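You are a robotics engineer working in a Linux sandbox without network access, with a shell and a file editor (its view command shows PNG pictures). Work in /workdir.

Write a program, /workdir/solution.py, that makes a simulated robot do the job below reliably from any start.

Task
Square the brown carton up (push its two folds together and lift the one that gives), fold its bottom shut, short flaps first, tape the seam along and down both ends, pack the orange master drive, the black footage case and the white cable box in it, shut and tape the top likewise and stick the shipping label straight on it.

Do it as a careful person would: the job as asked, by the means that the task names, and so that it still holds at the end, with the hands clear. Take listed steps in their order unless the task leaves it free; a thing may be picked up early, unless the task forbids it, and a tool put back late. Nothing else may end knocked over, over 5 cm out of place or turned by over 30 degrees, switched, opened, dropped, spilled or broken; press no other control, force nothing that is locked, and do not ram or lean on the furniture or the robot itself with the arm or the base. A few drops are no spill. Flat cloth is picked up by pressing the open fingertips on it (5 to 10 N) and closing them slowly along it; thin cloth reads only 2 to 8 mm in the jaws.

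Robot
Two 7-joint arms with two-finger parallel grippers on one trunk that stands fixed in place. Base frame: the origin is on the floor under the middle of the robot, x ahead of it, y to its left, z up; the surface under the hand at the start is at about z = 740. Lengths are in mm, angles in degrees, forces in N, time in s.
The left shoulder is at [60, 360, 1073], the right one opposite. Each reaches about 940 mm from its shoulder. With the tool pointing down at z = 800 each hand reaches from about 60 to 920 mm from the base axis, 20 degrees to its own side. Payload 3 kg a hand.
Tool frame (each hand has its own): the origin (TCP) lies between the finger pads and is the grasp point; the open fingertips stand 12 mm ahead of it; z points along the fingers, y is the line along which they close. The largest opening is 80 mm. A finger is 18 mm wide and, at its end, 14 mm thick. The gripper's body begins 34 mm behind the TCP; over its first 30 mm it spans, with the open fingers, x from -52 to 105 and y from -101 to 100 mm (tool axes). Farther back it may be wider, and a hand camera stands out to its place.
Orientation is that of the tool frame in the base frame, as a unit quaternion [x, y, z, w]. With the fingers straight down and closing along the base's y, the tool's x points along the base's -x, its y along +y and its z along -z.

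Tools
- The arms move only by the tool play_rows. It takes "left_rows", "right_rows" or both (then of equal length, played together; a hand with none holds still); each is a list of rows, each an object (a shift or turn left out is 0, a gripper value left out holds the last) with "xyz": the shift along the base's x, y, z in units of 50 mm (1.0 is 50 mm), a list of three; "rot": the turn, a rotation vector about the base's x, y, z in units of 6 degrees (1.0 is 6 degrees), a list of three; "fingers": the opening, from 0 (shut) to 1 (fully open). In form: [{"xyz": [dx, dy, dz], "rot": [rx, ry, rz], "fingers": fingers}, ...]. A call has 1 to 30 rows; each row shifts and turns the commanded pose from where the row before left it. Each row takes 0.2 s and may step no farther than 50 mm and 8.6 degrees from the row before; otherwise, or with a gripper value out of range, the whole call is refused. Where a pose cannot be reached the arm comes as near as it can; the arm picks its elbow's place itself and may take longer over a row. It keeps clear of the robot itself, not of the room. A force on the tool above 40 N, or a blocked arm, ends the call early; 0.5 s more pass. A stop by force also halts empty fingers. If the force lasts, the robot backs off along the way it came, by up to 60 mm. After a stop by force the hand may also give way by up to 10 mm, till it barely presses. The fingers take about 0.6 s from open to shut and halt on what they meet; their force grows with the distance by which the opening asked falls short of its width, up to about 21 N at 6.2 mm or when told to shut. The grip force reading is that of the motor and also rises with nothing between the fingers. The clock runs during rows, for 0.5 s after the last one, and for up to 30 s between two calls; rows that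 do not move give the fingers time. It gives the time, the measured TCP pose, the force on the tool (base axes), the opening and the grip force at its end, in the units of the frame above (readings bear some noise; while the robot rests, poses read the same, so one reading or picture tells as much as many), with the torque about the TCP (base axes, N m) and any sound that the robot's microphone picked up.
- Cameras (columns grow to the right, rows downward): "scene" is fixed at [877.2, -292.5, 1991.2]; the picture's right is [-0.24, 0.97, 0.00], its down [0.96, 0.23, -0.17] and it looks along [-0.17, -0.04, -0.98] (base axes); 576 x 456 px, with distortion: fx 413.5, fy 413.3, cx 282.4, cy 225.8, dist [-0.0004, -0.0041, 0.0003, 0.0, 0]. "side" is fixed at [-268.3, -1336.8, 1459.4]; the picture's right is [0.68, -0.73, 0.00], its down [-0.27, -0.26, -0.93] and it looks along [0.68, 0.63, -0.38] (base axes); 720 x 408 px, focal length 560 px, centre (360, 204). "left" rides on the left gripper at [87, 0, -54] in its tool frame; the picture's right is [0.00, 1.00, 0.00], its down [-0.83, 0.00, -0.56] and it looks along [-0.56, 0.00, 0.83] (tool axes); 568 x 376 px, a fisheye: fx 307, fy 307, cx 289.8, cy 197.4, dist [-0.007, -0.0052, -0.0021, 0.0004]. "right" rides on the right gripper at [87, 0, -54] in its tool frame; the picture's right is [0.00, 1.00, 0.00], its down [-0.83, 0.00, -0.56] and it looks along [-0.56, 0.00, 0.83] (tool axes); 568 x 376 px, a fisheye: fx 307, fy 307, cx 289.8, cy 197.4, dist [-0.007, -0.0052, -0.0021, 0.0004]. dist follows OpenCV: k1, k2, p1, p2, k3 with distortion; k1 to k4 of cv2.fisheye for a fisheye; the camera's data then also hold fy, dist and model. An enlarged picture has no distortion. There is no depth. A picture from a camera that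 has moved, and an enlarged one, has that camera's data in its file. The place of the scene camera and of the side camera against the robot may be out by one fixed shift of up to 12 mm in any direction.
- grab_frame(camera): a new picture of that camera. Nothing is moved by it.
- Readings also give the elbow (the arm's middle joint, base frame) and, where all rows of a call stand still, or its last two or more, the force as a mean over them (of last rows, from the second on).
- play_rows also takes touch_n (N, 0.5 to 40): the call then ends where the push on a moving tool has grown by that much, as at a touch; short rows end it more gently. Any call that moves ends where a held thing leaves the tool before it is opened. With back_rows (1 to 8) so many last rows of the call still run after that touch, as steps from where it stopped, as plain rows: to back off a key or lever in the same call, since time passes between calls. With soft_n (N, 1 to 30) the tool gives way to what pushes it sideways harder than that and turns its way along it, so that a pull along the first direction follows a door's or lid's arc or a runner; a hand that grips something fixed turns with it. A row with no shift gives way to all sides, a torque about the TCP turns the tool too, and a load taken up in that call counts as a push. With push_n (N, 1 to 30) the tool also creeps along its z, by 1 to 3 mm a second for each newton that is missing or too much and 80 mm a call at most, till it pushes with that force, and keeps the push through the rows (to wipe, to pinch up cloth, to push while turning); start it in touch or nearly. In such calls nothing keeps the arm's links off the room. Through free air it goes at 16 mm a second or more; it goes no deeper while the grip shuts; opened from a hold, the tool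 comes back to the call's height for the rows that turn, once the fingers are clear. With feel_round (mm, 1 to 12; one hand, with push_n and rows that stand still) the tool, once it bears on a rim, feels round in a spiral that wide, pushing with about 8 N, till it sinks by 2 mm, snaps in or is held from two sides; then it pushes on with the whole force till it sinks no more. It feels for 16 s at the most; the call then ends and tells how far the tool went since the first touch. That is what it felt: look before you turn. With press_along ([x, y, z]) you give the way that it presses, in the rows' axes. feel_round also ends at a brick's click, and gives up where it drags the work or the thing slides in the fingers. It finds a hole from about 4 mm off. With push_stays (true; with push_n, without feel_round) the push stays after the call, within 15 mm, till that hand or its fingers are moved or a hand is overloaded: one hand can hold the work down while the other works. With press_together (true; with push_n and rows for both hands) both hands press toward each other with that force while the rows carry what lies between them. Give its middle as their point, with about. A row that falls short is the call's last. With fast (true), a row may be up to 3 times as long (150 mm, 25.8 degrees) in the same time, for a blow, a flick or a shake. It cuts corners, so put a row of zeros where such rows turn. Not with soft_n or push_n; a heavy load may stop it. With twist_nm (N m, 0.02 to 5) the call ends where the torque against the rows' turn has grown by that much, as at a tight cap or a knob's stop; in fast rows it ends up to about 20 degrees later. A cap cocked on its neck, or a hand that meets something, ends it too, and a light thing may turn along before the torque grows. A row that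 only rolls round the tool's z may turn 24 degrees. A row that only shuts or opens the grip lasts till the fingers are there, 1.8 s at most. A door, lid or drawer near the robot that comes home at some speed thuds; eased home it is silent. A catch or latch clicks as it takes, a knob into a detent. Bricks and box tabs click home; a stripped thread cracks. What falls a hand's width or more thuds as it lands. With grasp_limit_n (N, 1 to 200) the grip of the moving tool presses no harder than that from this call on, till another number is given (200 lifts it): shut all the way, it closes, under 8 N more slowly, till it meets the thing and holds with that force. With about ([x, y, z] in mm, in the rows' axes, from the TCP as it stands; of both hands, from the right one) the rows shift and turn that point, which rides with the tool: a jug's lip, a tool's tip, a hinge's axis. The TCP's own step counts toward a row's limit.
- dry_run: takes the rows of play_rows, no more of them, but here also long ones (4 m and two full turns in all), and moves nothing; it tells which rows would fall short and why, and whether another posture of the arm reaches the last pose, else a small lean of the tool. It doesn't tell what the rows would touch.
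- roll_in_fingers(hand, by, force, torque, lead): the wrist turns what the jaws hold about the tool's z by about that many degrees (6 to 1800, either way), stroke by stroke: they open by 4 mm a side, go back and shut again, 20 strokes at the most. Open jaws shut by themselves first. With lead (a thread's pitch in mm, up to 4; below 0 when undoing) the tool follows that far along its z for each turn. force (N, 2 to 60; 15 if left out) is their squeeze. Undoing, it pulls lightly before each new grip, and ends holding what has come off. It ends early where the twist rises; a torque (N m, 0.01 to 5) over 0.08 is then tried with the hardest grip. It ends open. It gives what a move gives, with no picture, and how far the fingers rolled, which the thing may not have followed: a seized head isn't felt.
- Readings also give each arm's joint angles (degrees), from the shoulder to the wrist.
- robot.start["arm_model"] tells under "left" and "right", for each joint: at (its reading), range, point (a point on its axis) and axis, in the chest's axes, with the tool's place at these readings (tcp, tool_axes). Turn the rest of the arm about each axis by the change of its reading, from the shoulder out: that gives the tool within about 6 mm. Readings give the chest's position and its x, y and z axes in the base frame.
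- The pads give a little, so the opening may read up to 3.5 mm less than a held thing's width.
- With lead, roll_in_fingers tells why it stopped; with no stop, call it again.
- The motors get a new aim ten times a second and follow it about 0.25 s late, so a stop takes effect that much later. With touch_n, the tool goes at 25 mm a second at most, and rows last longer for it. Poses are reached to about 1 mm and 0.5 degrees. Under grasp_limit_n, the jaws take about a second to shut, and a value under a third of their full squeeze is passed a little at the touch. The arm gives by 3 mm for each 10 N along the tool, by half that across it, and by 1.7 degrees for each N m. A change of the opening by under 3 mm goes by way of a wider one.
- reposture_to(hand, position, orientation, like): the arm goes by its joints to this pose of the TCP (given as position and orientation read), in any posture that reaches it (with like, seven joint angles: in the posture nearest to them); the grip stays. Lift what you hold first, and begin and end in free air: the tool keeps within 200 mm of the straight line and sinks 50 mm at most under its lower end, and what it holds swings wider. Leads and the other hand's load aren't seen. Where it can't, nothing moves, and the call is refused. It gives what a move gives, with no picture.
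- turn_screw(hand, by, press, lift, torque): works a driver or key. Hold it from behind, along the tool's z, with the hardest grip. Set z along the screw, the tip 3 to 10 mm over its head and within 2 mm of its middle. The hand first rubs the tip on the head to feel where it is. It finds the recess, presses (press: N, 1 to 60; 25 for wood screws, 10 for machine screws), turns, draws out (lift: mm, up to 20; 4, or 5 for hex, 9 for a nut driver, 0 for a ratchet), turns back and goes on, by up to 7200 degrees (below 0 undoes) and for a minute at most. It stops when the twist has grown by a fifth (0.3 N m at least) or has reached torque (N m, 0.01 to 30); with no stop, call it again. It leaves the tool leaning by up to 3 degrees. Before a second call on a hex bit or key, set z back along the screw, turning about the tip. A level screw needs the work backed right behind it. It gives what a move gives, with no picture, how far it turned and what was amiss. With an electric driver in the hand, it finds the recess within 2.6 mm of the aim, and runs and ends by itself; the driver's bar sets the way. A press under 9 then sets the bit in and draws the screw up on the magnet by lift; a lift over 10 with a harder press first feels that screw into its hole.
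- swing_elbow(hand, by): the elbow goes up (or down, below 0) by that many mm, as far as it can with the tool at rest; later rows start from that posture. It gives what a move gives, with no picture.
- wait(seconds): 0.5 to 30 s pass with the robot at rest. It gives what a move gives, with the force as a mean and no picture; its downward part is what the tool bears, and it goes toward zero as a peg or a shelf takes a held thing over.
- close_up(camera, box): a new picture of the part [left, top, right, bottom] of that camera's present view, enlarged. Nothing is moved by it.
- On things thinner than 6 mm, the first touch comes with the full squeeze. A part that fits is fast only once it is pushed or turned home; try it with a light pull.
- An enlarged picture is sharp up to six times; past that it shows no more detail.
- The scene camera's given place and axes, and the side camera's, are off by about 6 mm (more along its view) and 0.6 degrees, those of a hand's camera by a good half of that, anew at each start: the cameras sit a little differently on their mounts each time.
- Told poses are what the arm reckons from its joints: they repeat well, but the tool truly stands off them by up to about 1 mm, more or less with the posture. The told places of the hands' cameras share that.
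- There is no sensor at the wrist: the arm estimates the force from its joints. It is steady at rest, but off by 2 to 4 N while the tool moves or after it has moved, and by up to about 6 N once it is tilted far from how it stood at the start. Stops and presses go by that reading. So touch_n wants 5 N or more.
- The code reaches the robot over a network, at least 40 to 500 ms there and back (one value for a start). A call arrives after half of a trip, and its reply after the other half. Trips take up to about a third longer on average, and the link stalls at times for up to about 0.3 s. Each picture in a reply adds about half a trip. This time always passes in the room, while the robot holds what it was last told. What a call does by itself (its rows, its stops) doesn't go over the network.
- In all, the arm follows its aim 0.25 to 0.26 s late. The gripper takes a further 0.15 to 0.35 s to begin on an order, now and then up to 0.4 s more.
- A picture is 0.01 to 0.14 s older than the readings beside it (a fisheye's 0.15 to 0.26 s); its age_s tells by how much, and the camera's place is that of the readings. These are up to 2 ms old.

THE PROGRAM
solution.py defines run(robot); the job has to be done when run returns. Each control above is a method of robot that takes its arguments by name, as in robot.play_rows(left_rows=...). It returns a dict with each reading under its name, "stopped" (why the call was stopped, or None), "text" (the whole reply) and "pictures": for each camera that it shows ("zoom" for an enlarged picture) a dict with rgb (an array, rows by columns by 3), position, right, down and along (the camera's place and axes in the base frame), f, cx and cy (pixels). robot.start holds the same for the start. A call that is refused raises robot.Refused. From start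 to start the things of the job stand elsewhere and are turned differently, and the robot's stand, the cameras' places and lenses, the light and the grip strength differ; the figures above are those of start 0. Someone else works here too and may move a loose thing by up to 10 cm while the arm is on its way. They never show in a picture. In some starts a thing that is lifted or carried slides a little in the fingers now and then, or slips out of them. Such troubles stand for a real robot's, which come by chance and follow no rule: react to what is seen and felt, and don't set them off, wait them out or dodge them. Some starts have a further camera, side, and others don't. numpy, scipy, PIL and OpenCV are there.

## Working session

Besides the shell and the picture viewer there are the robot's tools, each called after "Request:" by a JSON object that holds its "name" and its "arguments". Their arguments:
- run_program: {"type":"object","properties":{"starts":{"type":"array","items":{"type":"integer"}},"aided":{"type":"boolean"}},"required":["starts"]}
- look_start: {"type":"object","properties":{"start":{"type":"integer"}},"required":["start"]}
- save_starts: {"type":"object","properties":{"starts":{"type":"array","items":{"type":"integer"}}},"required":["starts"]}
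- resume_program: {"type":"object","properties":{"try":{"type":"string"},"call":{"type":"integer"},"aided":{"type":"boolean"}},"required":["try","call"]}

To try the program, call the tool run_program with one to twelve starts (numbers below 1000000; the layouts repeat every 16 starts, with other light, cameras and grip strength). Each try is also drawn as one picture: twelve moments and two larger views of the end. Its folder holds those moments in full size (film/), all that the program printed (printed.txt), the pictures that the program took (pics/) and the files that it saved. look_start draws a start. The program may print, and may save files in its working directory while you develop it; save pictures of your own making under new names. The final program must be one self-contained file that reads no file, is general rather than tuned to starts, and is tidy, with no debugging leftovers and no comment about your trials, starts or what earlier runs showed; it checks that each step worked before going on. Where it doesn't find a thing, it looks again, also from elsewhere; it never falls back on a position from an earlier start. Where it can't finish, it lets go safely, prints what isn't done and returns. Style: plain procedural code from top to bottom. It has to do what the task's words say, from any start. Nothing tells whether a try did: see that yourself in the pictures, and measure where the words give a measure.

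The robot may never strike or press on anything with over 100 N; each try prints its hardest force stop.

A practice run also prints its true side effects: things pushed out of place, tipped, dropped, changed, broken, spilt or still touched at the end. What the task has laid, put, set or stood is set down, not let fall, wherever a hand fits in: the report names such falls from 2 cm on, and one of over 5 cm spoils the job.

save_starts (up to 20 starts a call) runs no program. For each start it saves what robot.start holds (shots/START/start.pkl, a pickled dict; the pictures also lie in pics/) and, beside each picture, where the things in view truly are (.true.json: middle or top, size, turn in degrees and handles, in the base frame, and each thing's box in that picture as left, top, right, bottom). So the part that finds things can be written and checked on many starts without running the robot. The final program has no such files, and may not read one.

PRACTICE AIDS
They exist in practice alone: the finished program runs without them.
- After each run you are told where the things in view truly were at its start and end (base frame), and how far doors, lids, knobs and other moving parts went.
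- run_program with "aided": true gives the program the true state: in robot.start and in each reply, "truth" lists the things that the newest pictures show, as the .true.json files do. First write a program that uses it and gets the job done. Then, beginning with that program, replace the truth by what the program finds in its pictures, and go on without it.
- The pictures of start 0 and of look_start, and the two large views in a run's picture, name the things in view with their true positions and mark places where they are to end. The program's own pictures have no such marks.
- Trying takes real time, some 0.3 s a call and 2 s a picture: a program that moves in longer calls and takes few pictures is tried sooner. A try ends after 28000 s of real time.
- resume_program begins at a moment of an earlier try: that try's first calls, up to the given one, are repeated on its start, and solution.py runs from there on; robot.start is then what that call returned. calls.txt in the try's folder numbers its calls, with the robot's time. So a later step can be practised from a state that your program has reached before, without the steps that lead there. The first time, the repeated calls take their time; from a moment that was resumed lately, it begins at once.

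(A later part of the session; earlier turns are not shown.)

View /workdir/pics/m.png

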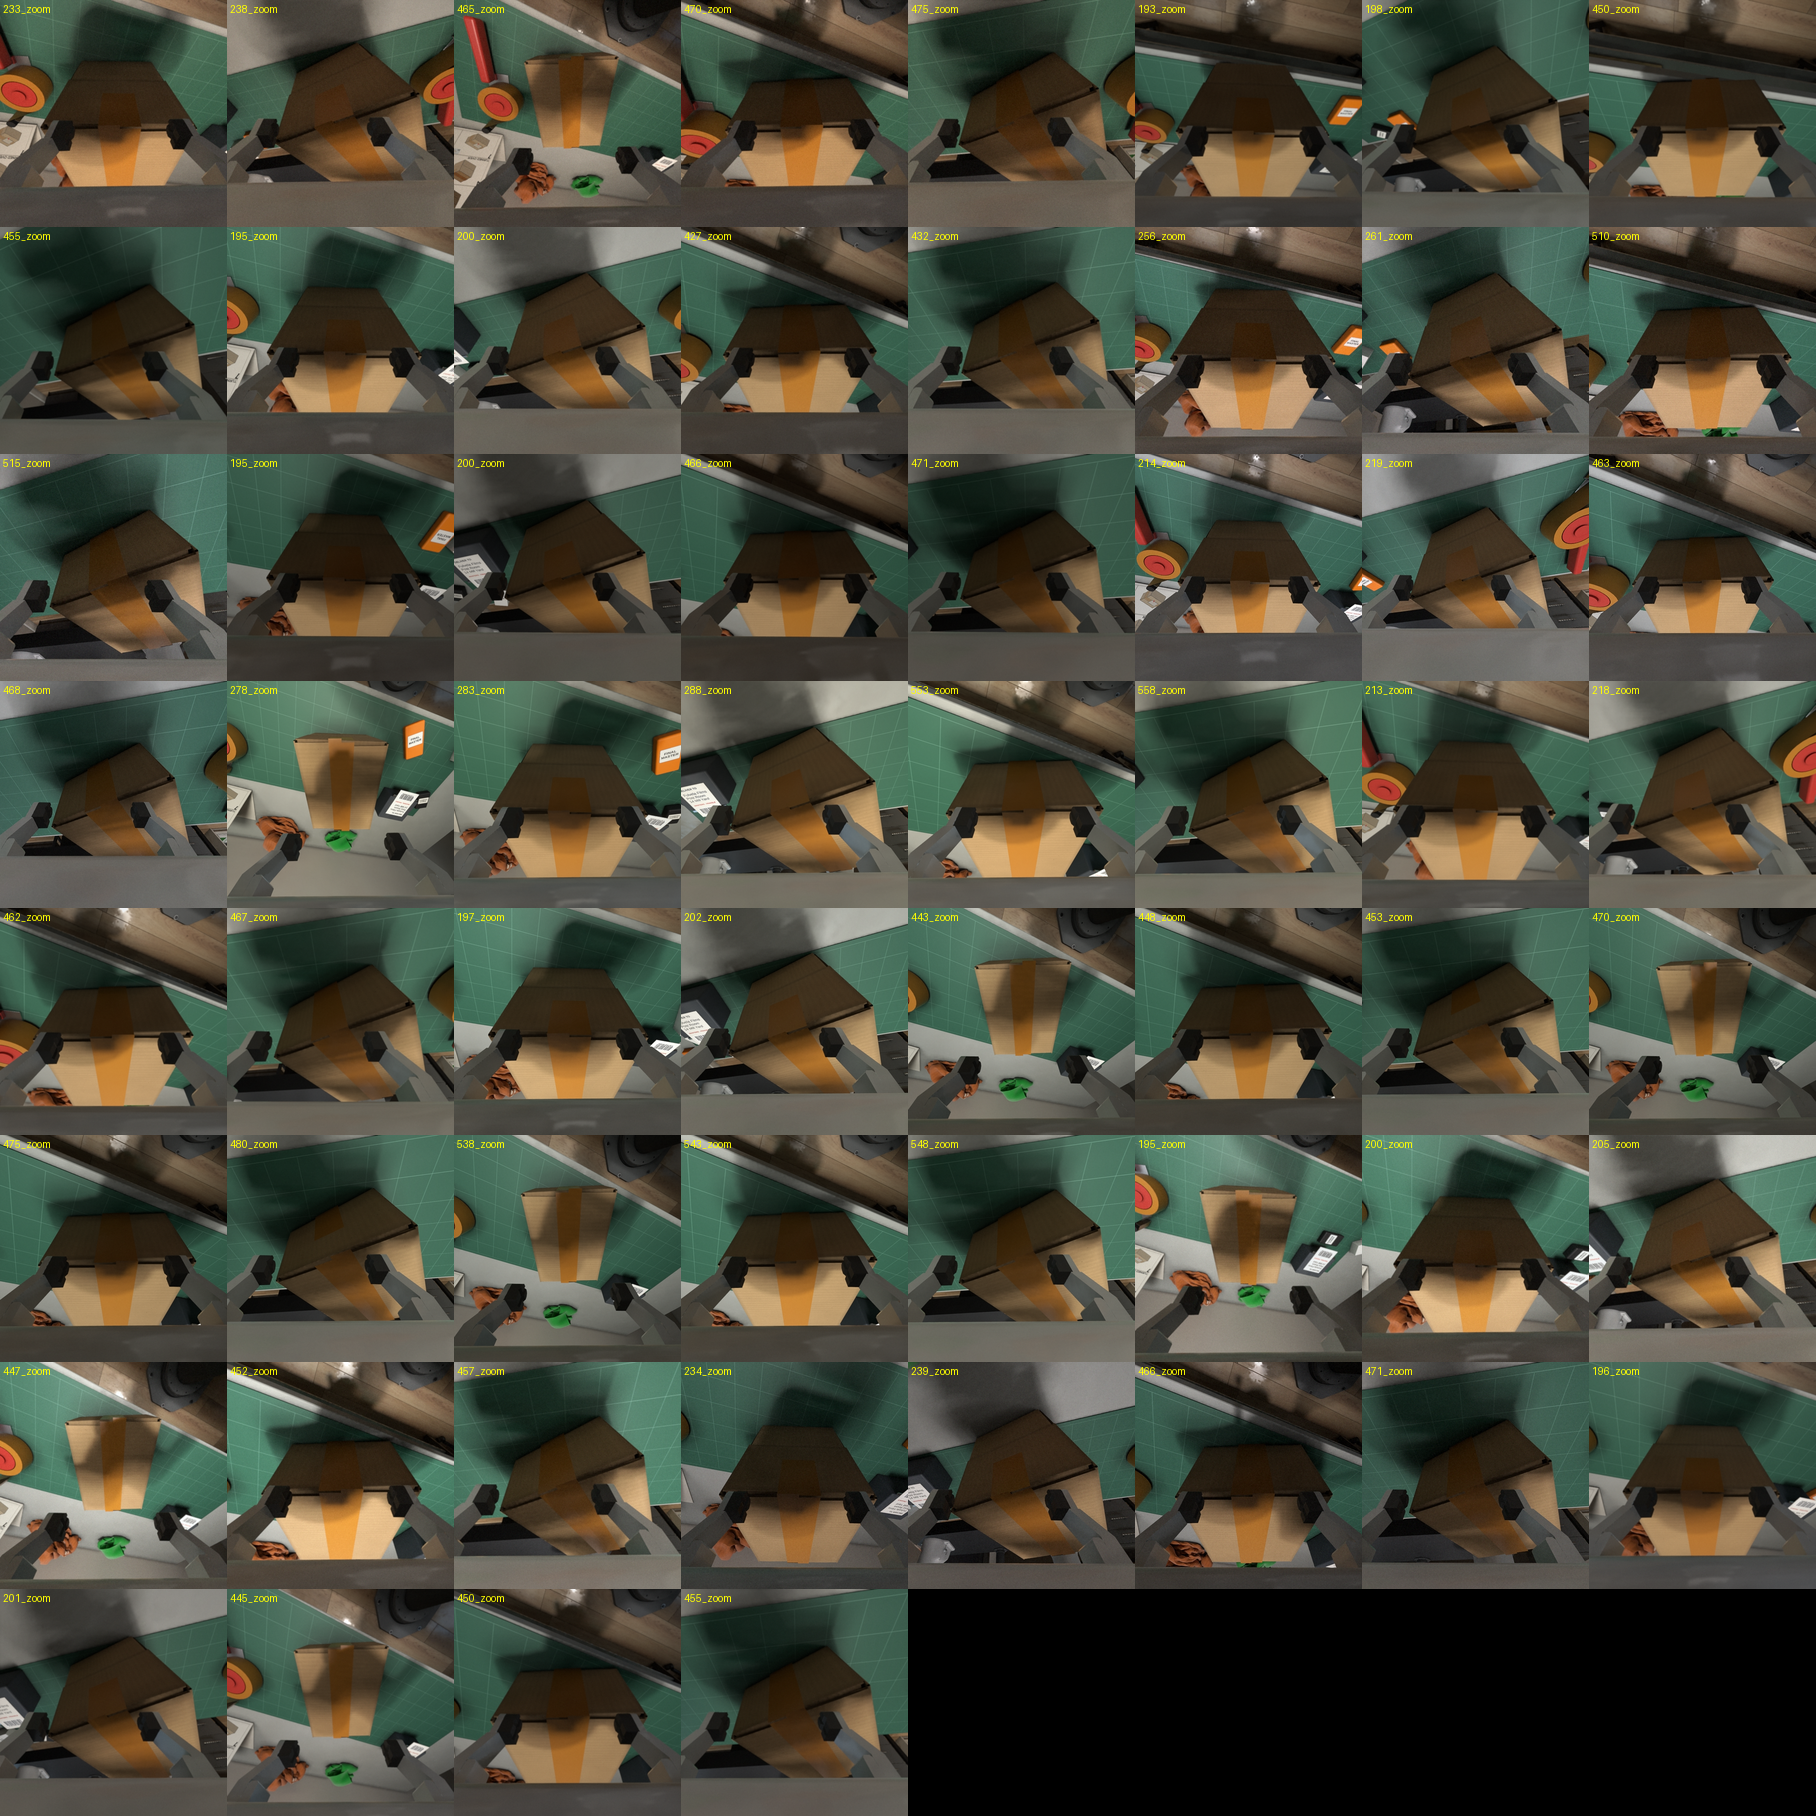

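View /workdir/pics/m2.png

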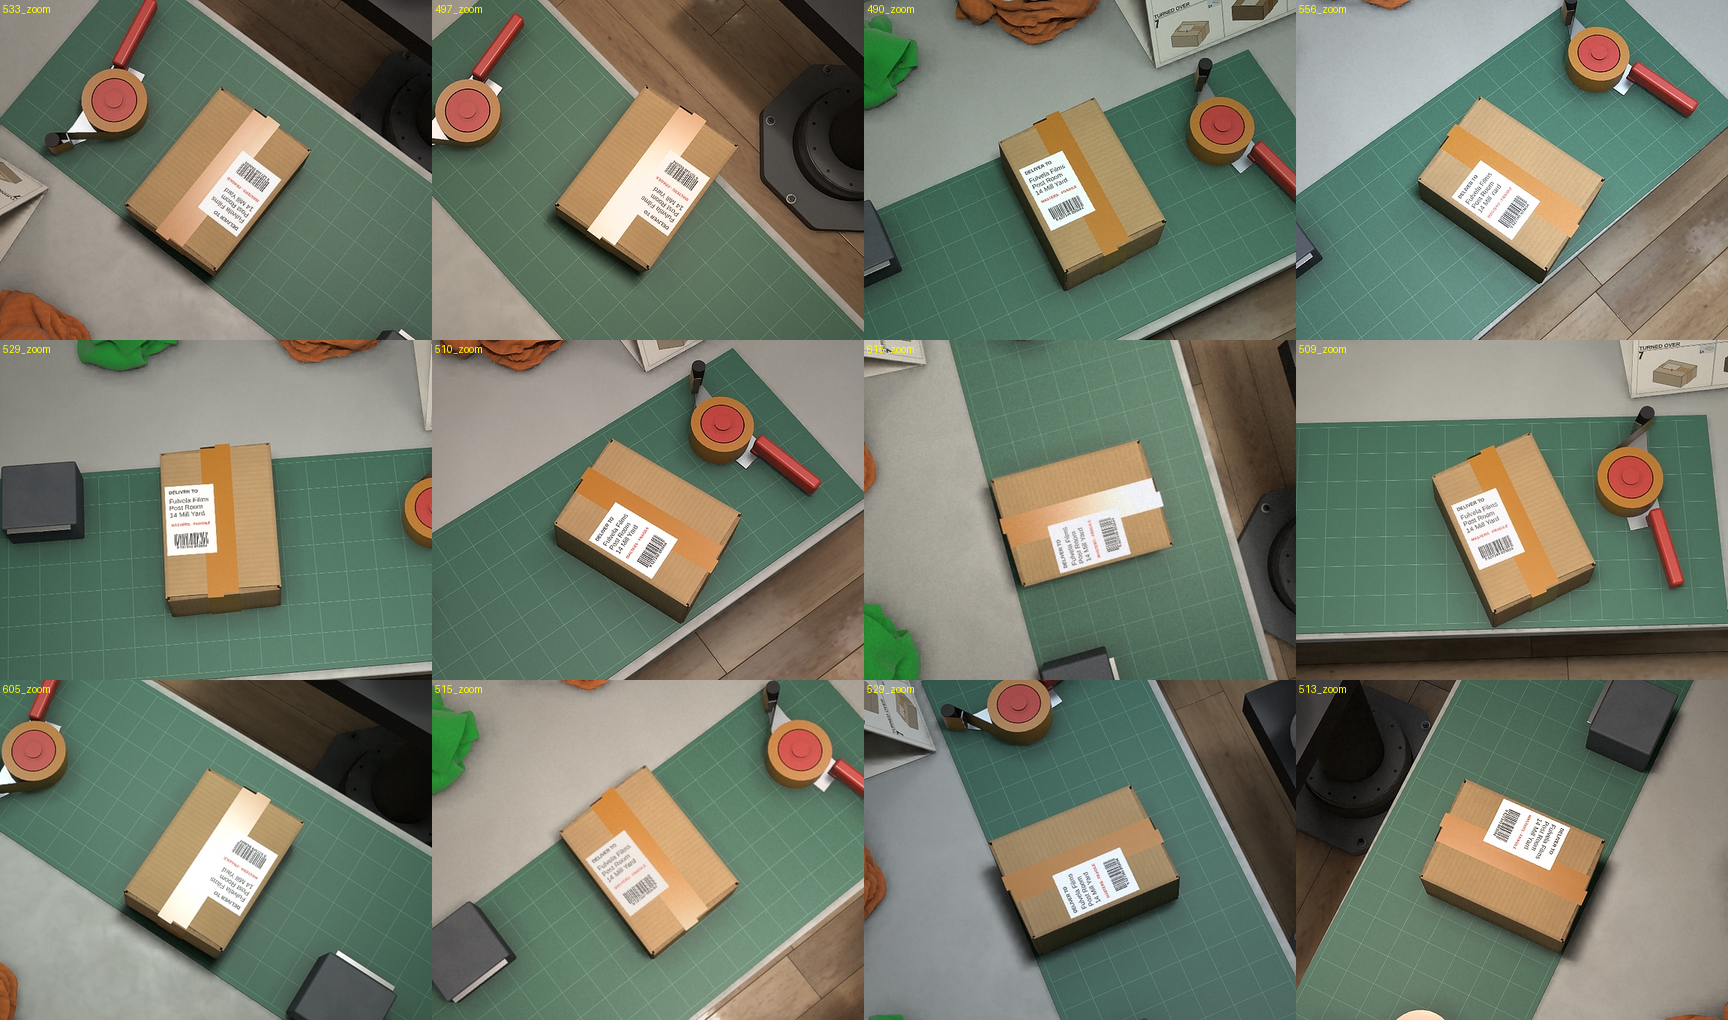

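```bash
cd /workdir && python3 - <<'E'
from PIL import Image
import numpy as np
fs=['runs/088_start219/pics/453_zoom.png','runs/088_start219/pics/548_zoom.png','runs/088_start219/pics/543_zoom.png','runs/088_start217/pics/283_zoom.png','runs/088_start217/pics/288_zoom.png','runs/088_start217/pics/558_zoom.png']
ims=[np.asarray(Image.open(f).convert('RGB')).astype(float) for f in fs]
ims=[(255*(i/255)**0.55).astype(np.uint8) for i in ims]
Image.fromarray(np.vstack([np.hstack(ims[:3]),np.hstack(ims[3:])])).save('pics/m.png')
E
grep -n -i "stop" runs/088_start217/calls.txt | cut -c1-260 | head -30; head -c 600 runs/088_start217/calls.txt
```

```text
1 5.0 s play_rows
2 7.9 s reposture_to
3 10.4 s reposture_to
4 10.6 s grab_frame
5 15.3 s play_rows
6 17.1 s play_rows
7 17.3 s close_up
8 19.2 s play_rows
9 19.4 s close_up
10 21.4 s play_rows
11 21.6 s close_up
12 23.8 s play_rows
13 24.0 s close_up
14 25.6 s play_rows
15 25.9 s close_up
16 27.7 s play_rows
17 27.9 s close_up
18 33.7 s play_rows
19 35.3 s reposture_to
20 35.5 s grab_frame
21 36.2 s close_up
22 37.1 s close_up
23 39.4 s close_up
24 41.4 s close_up
25 42.8 s close_up
26 43.7 s close_up
27 47.2 s play_rows
28 51.5 s reposture_to
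29 53.4 s play_rows
30 53.6 s grab_frame
31 56.8 
```

View /workdir/pics/m.png

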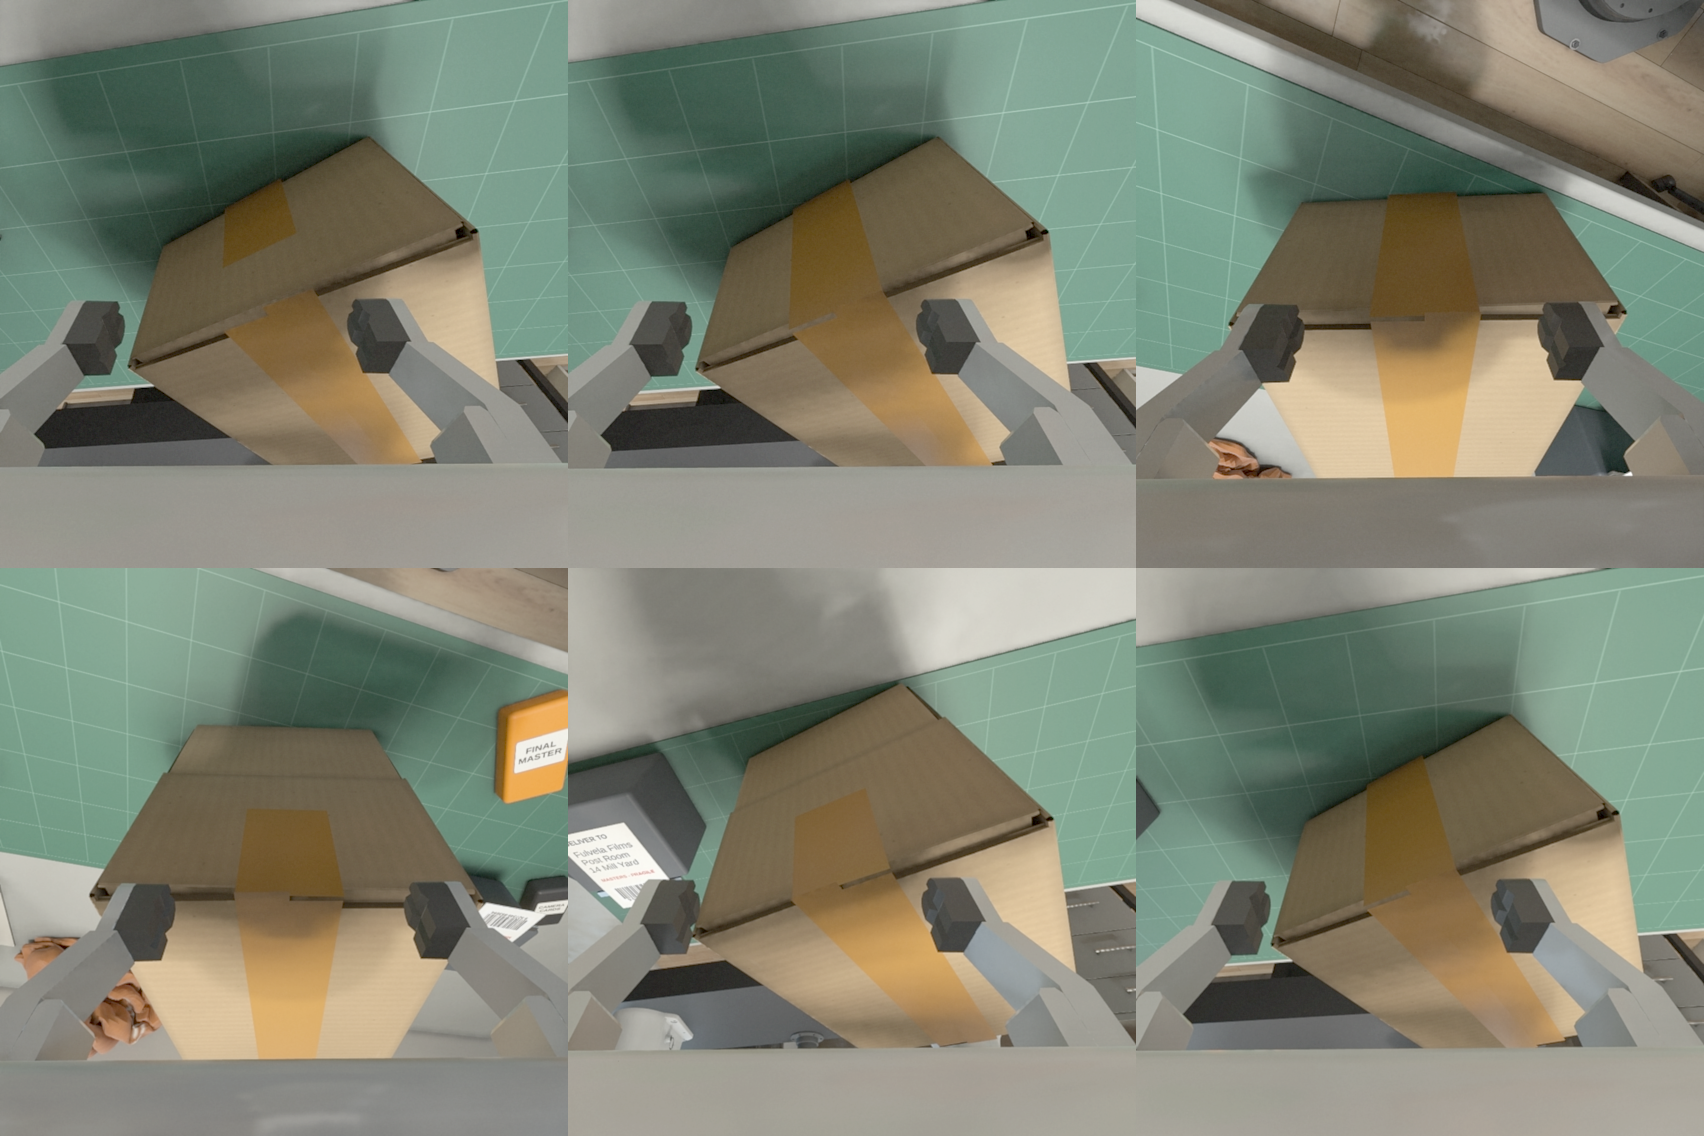

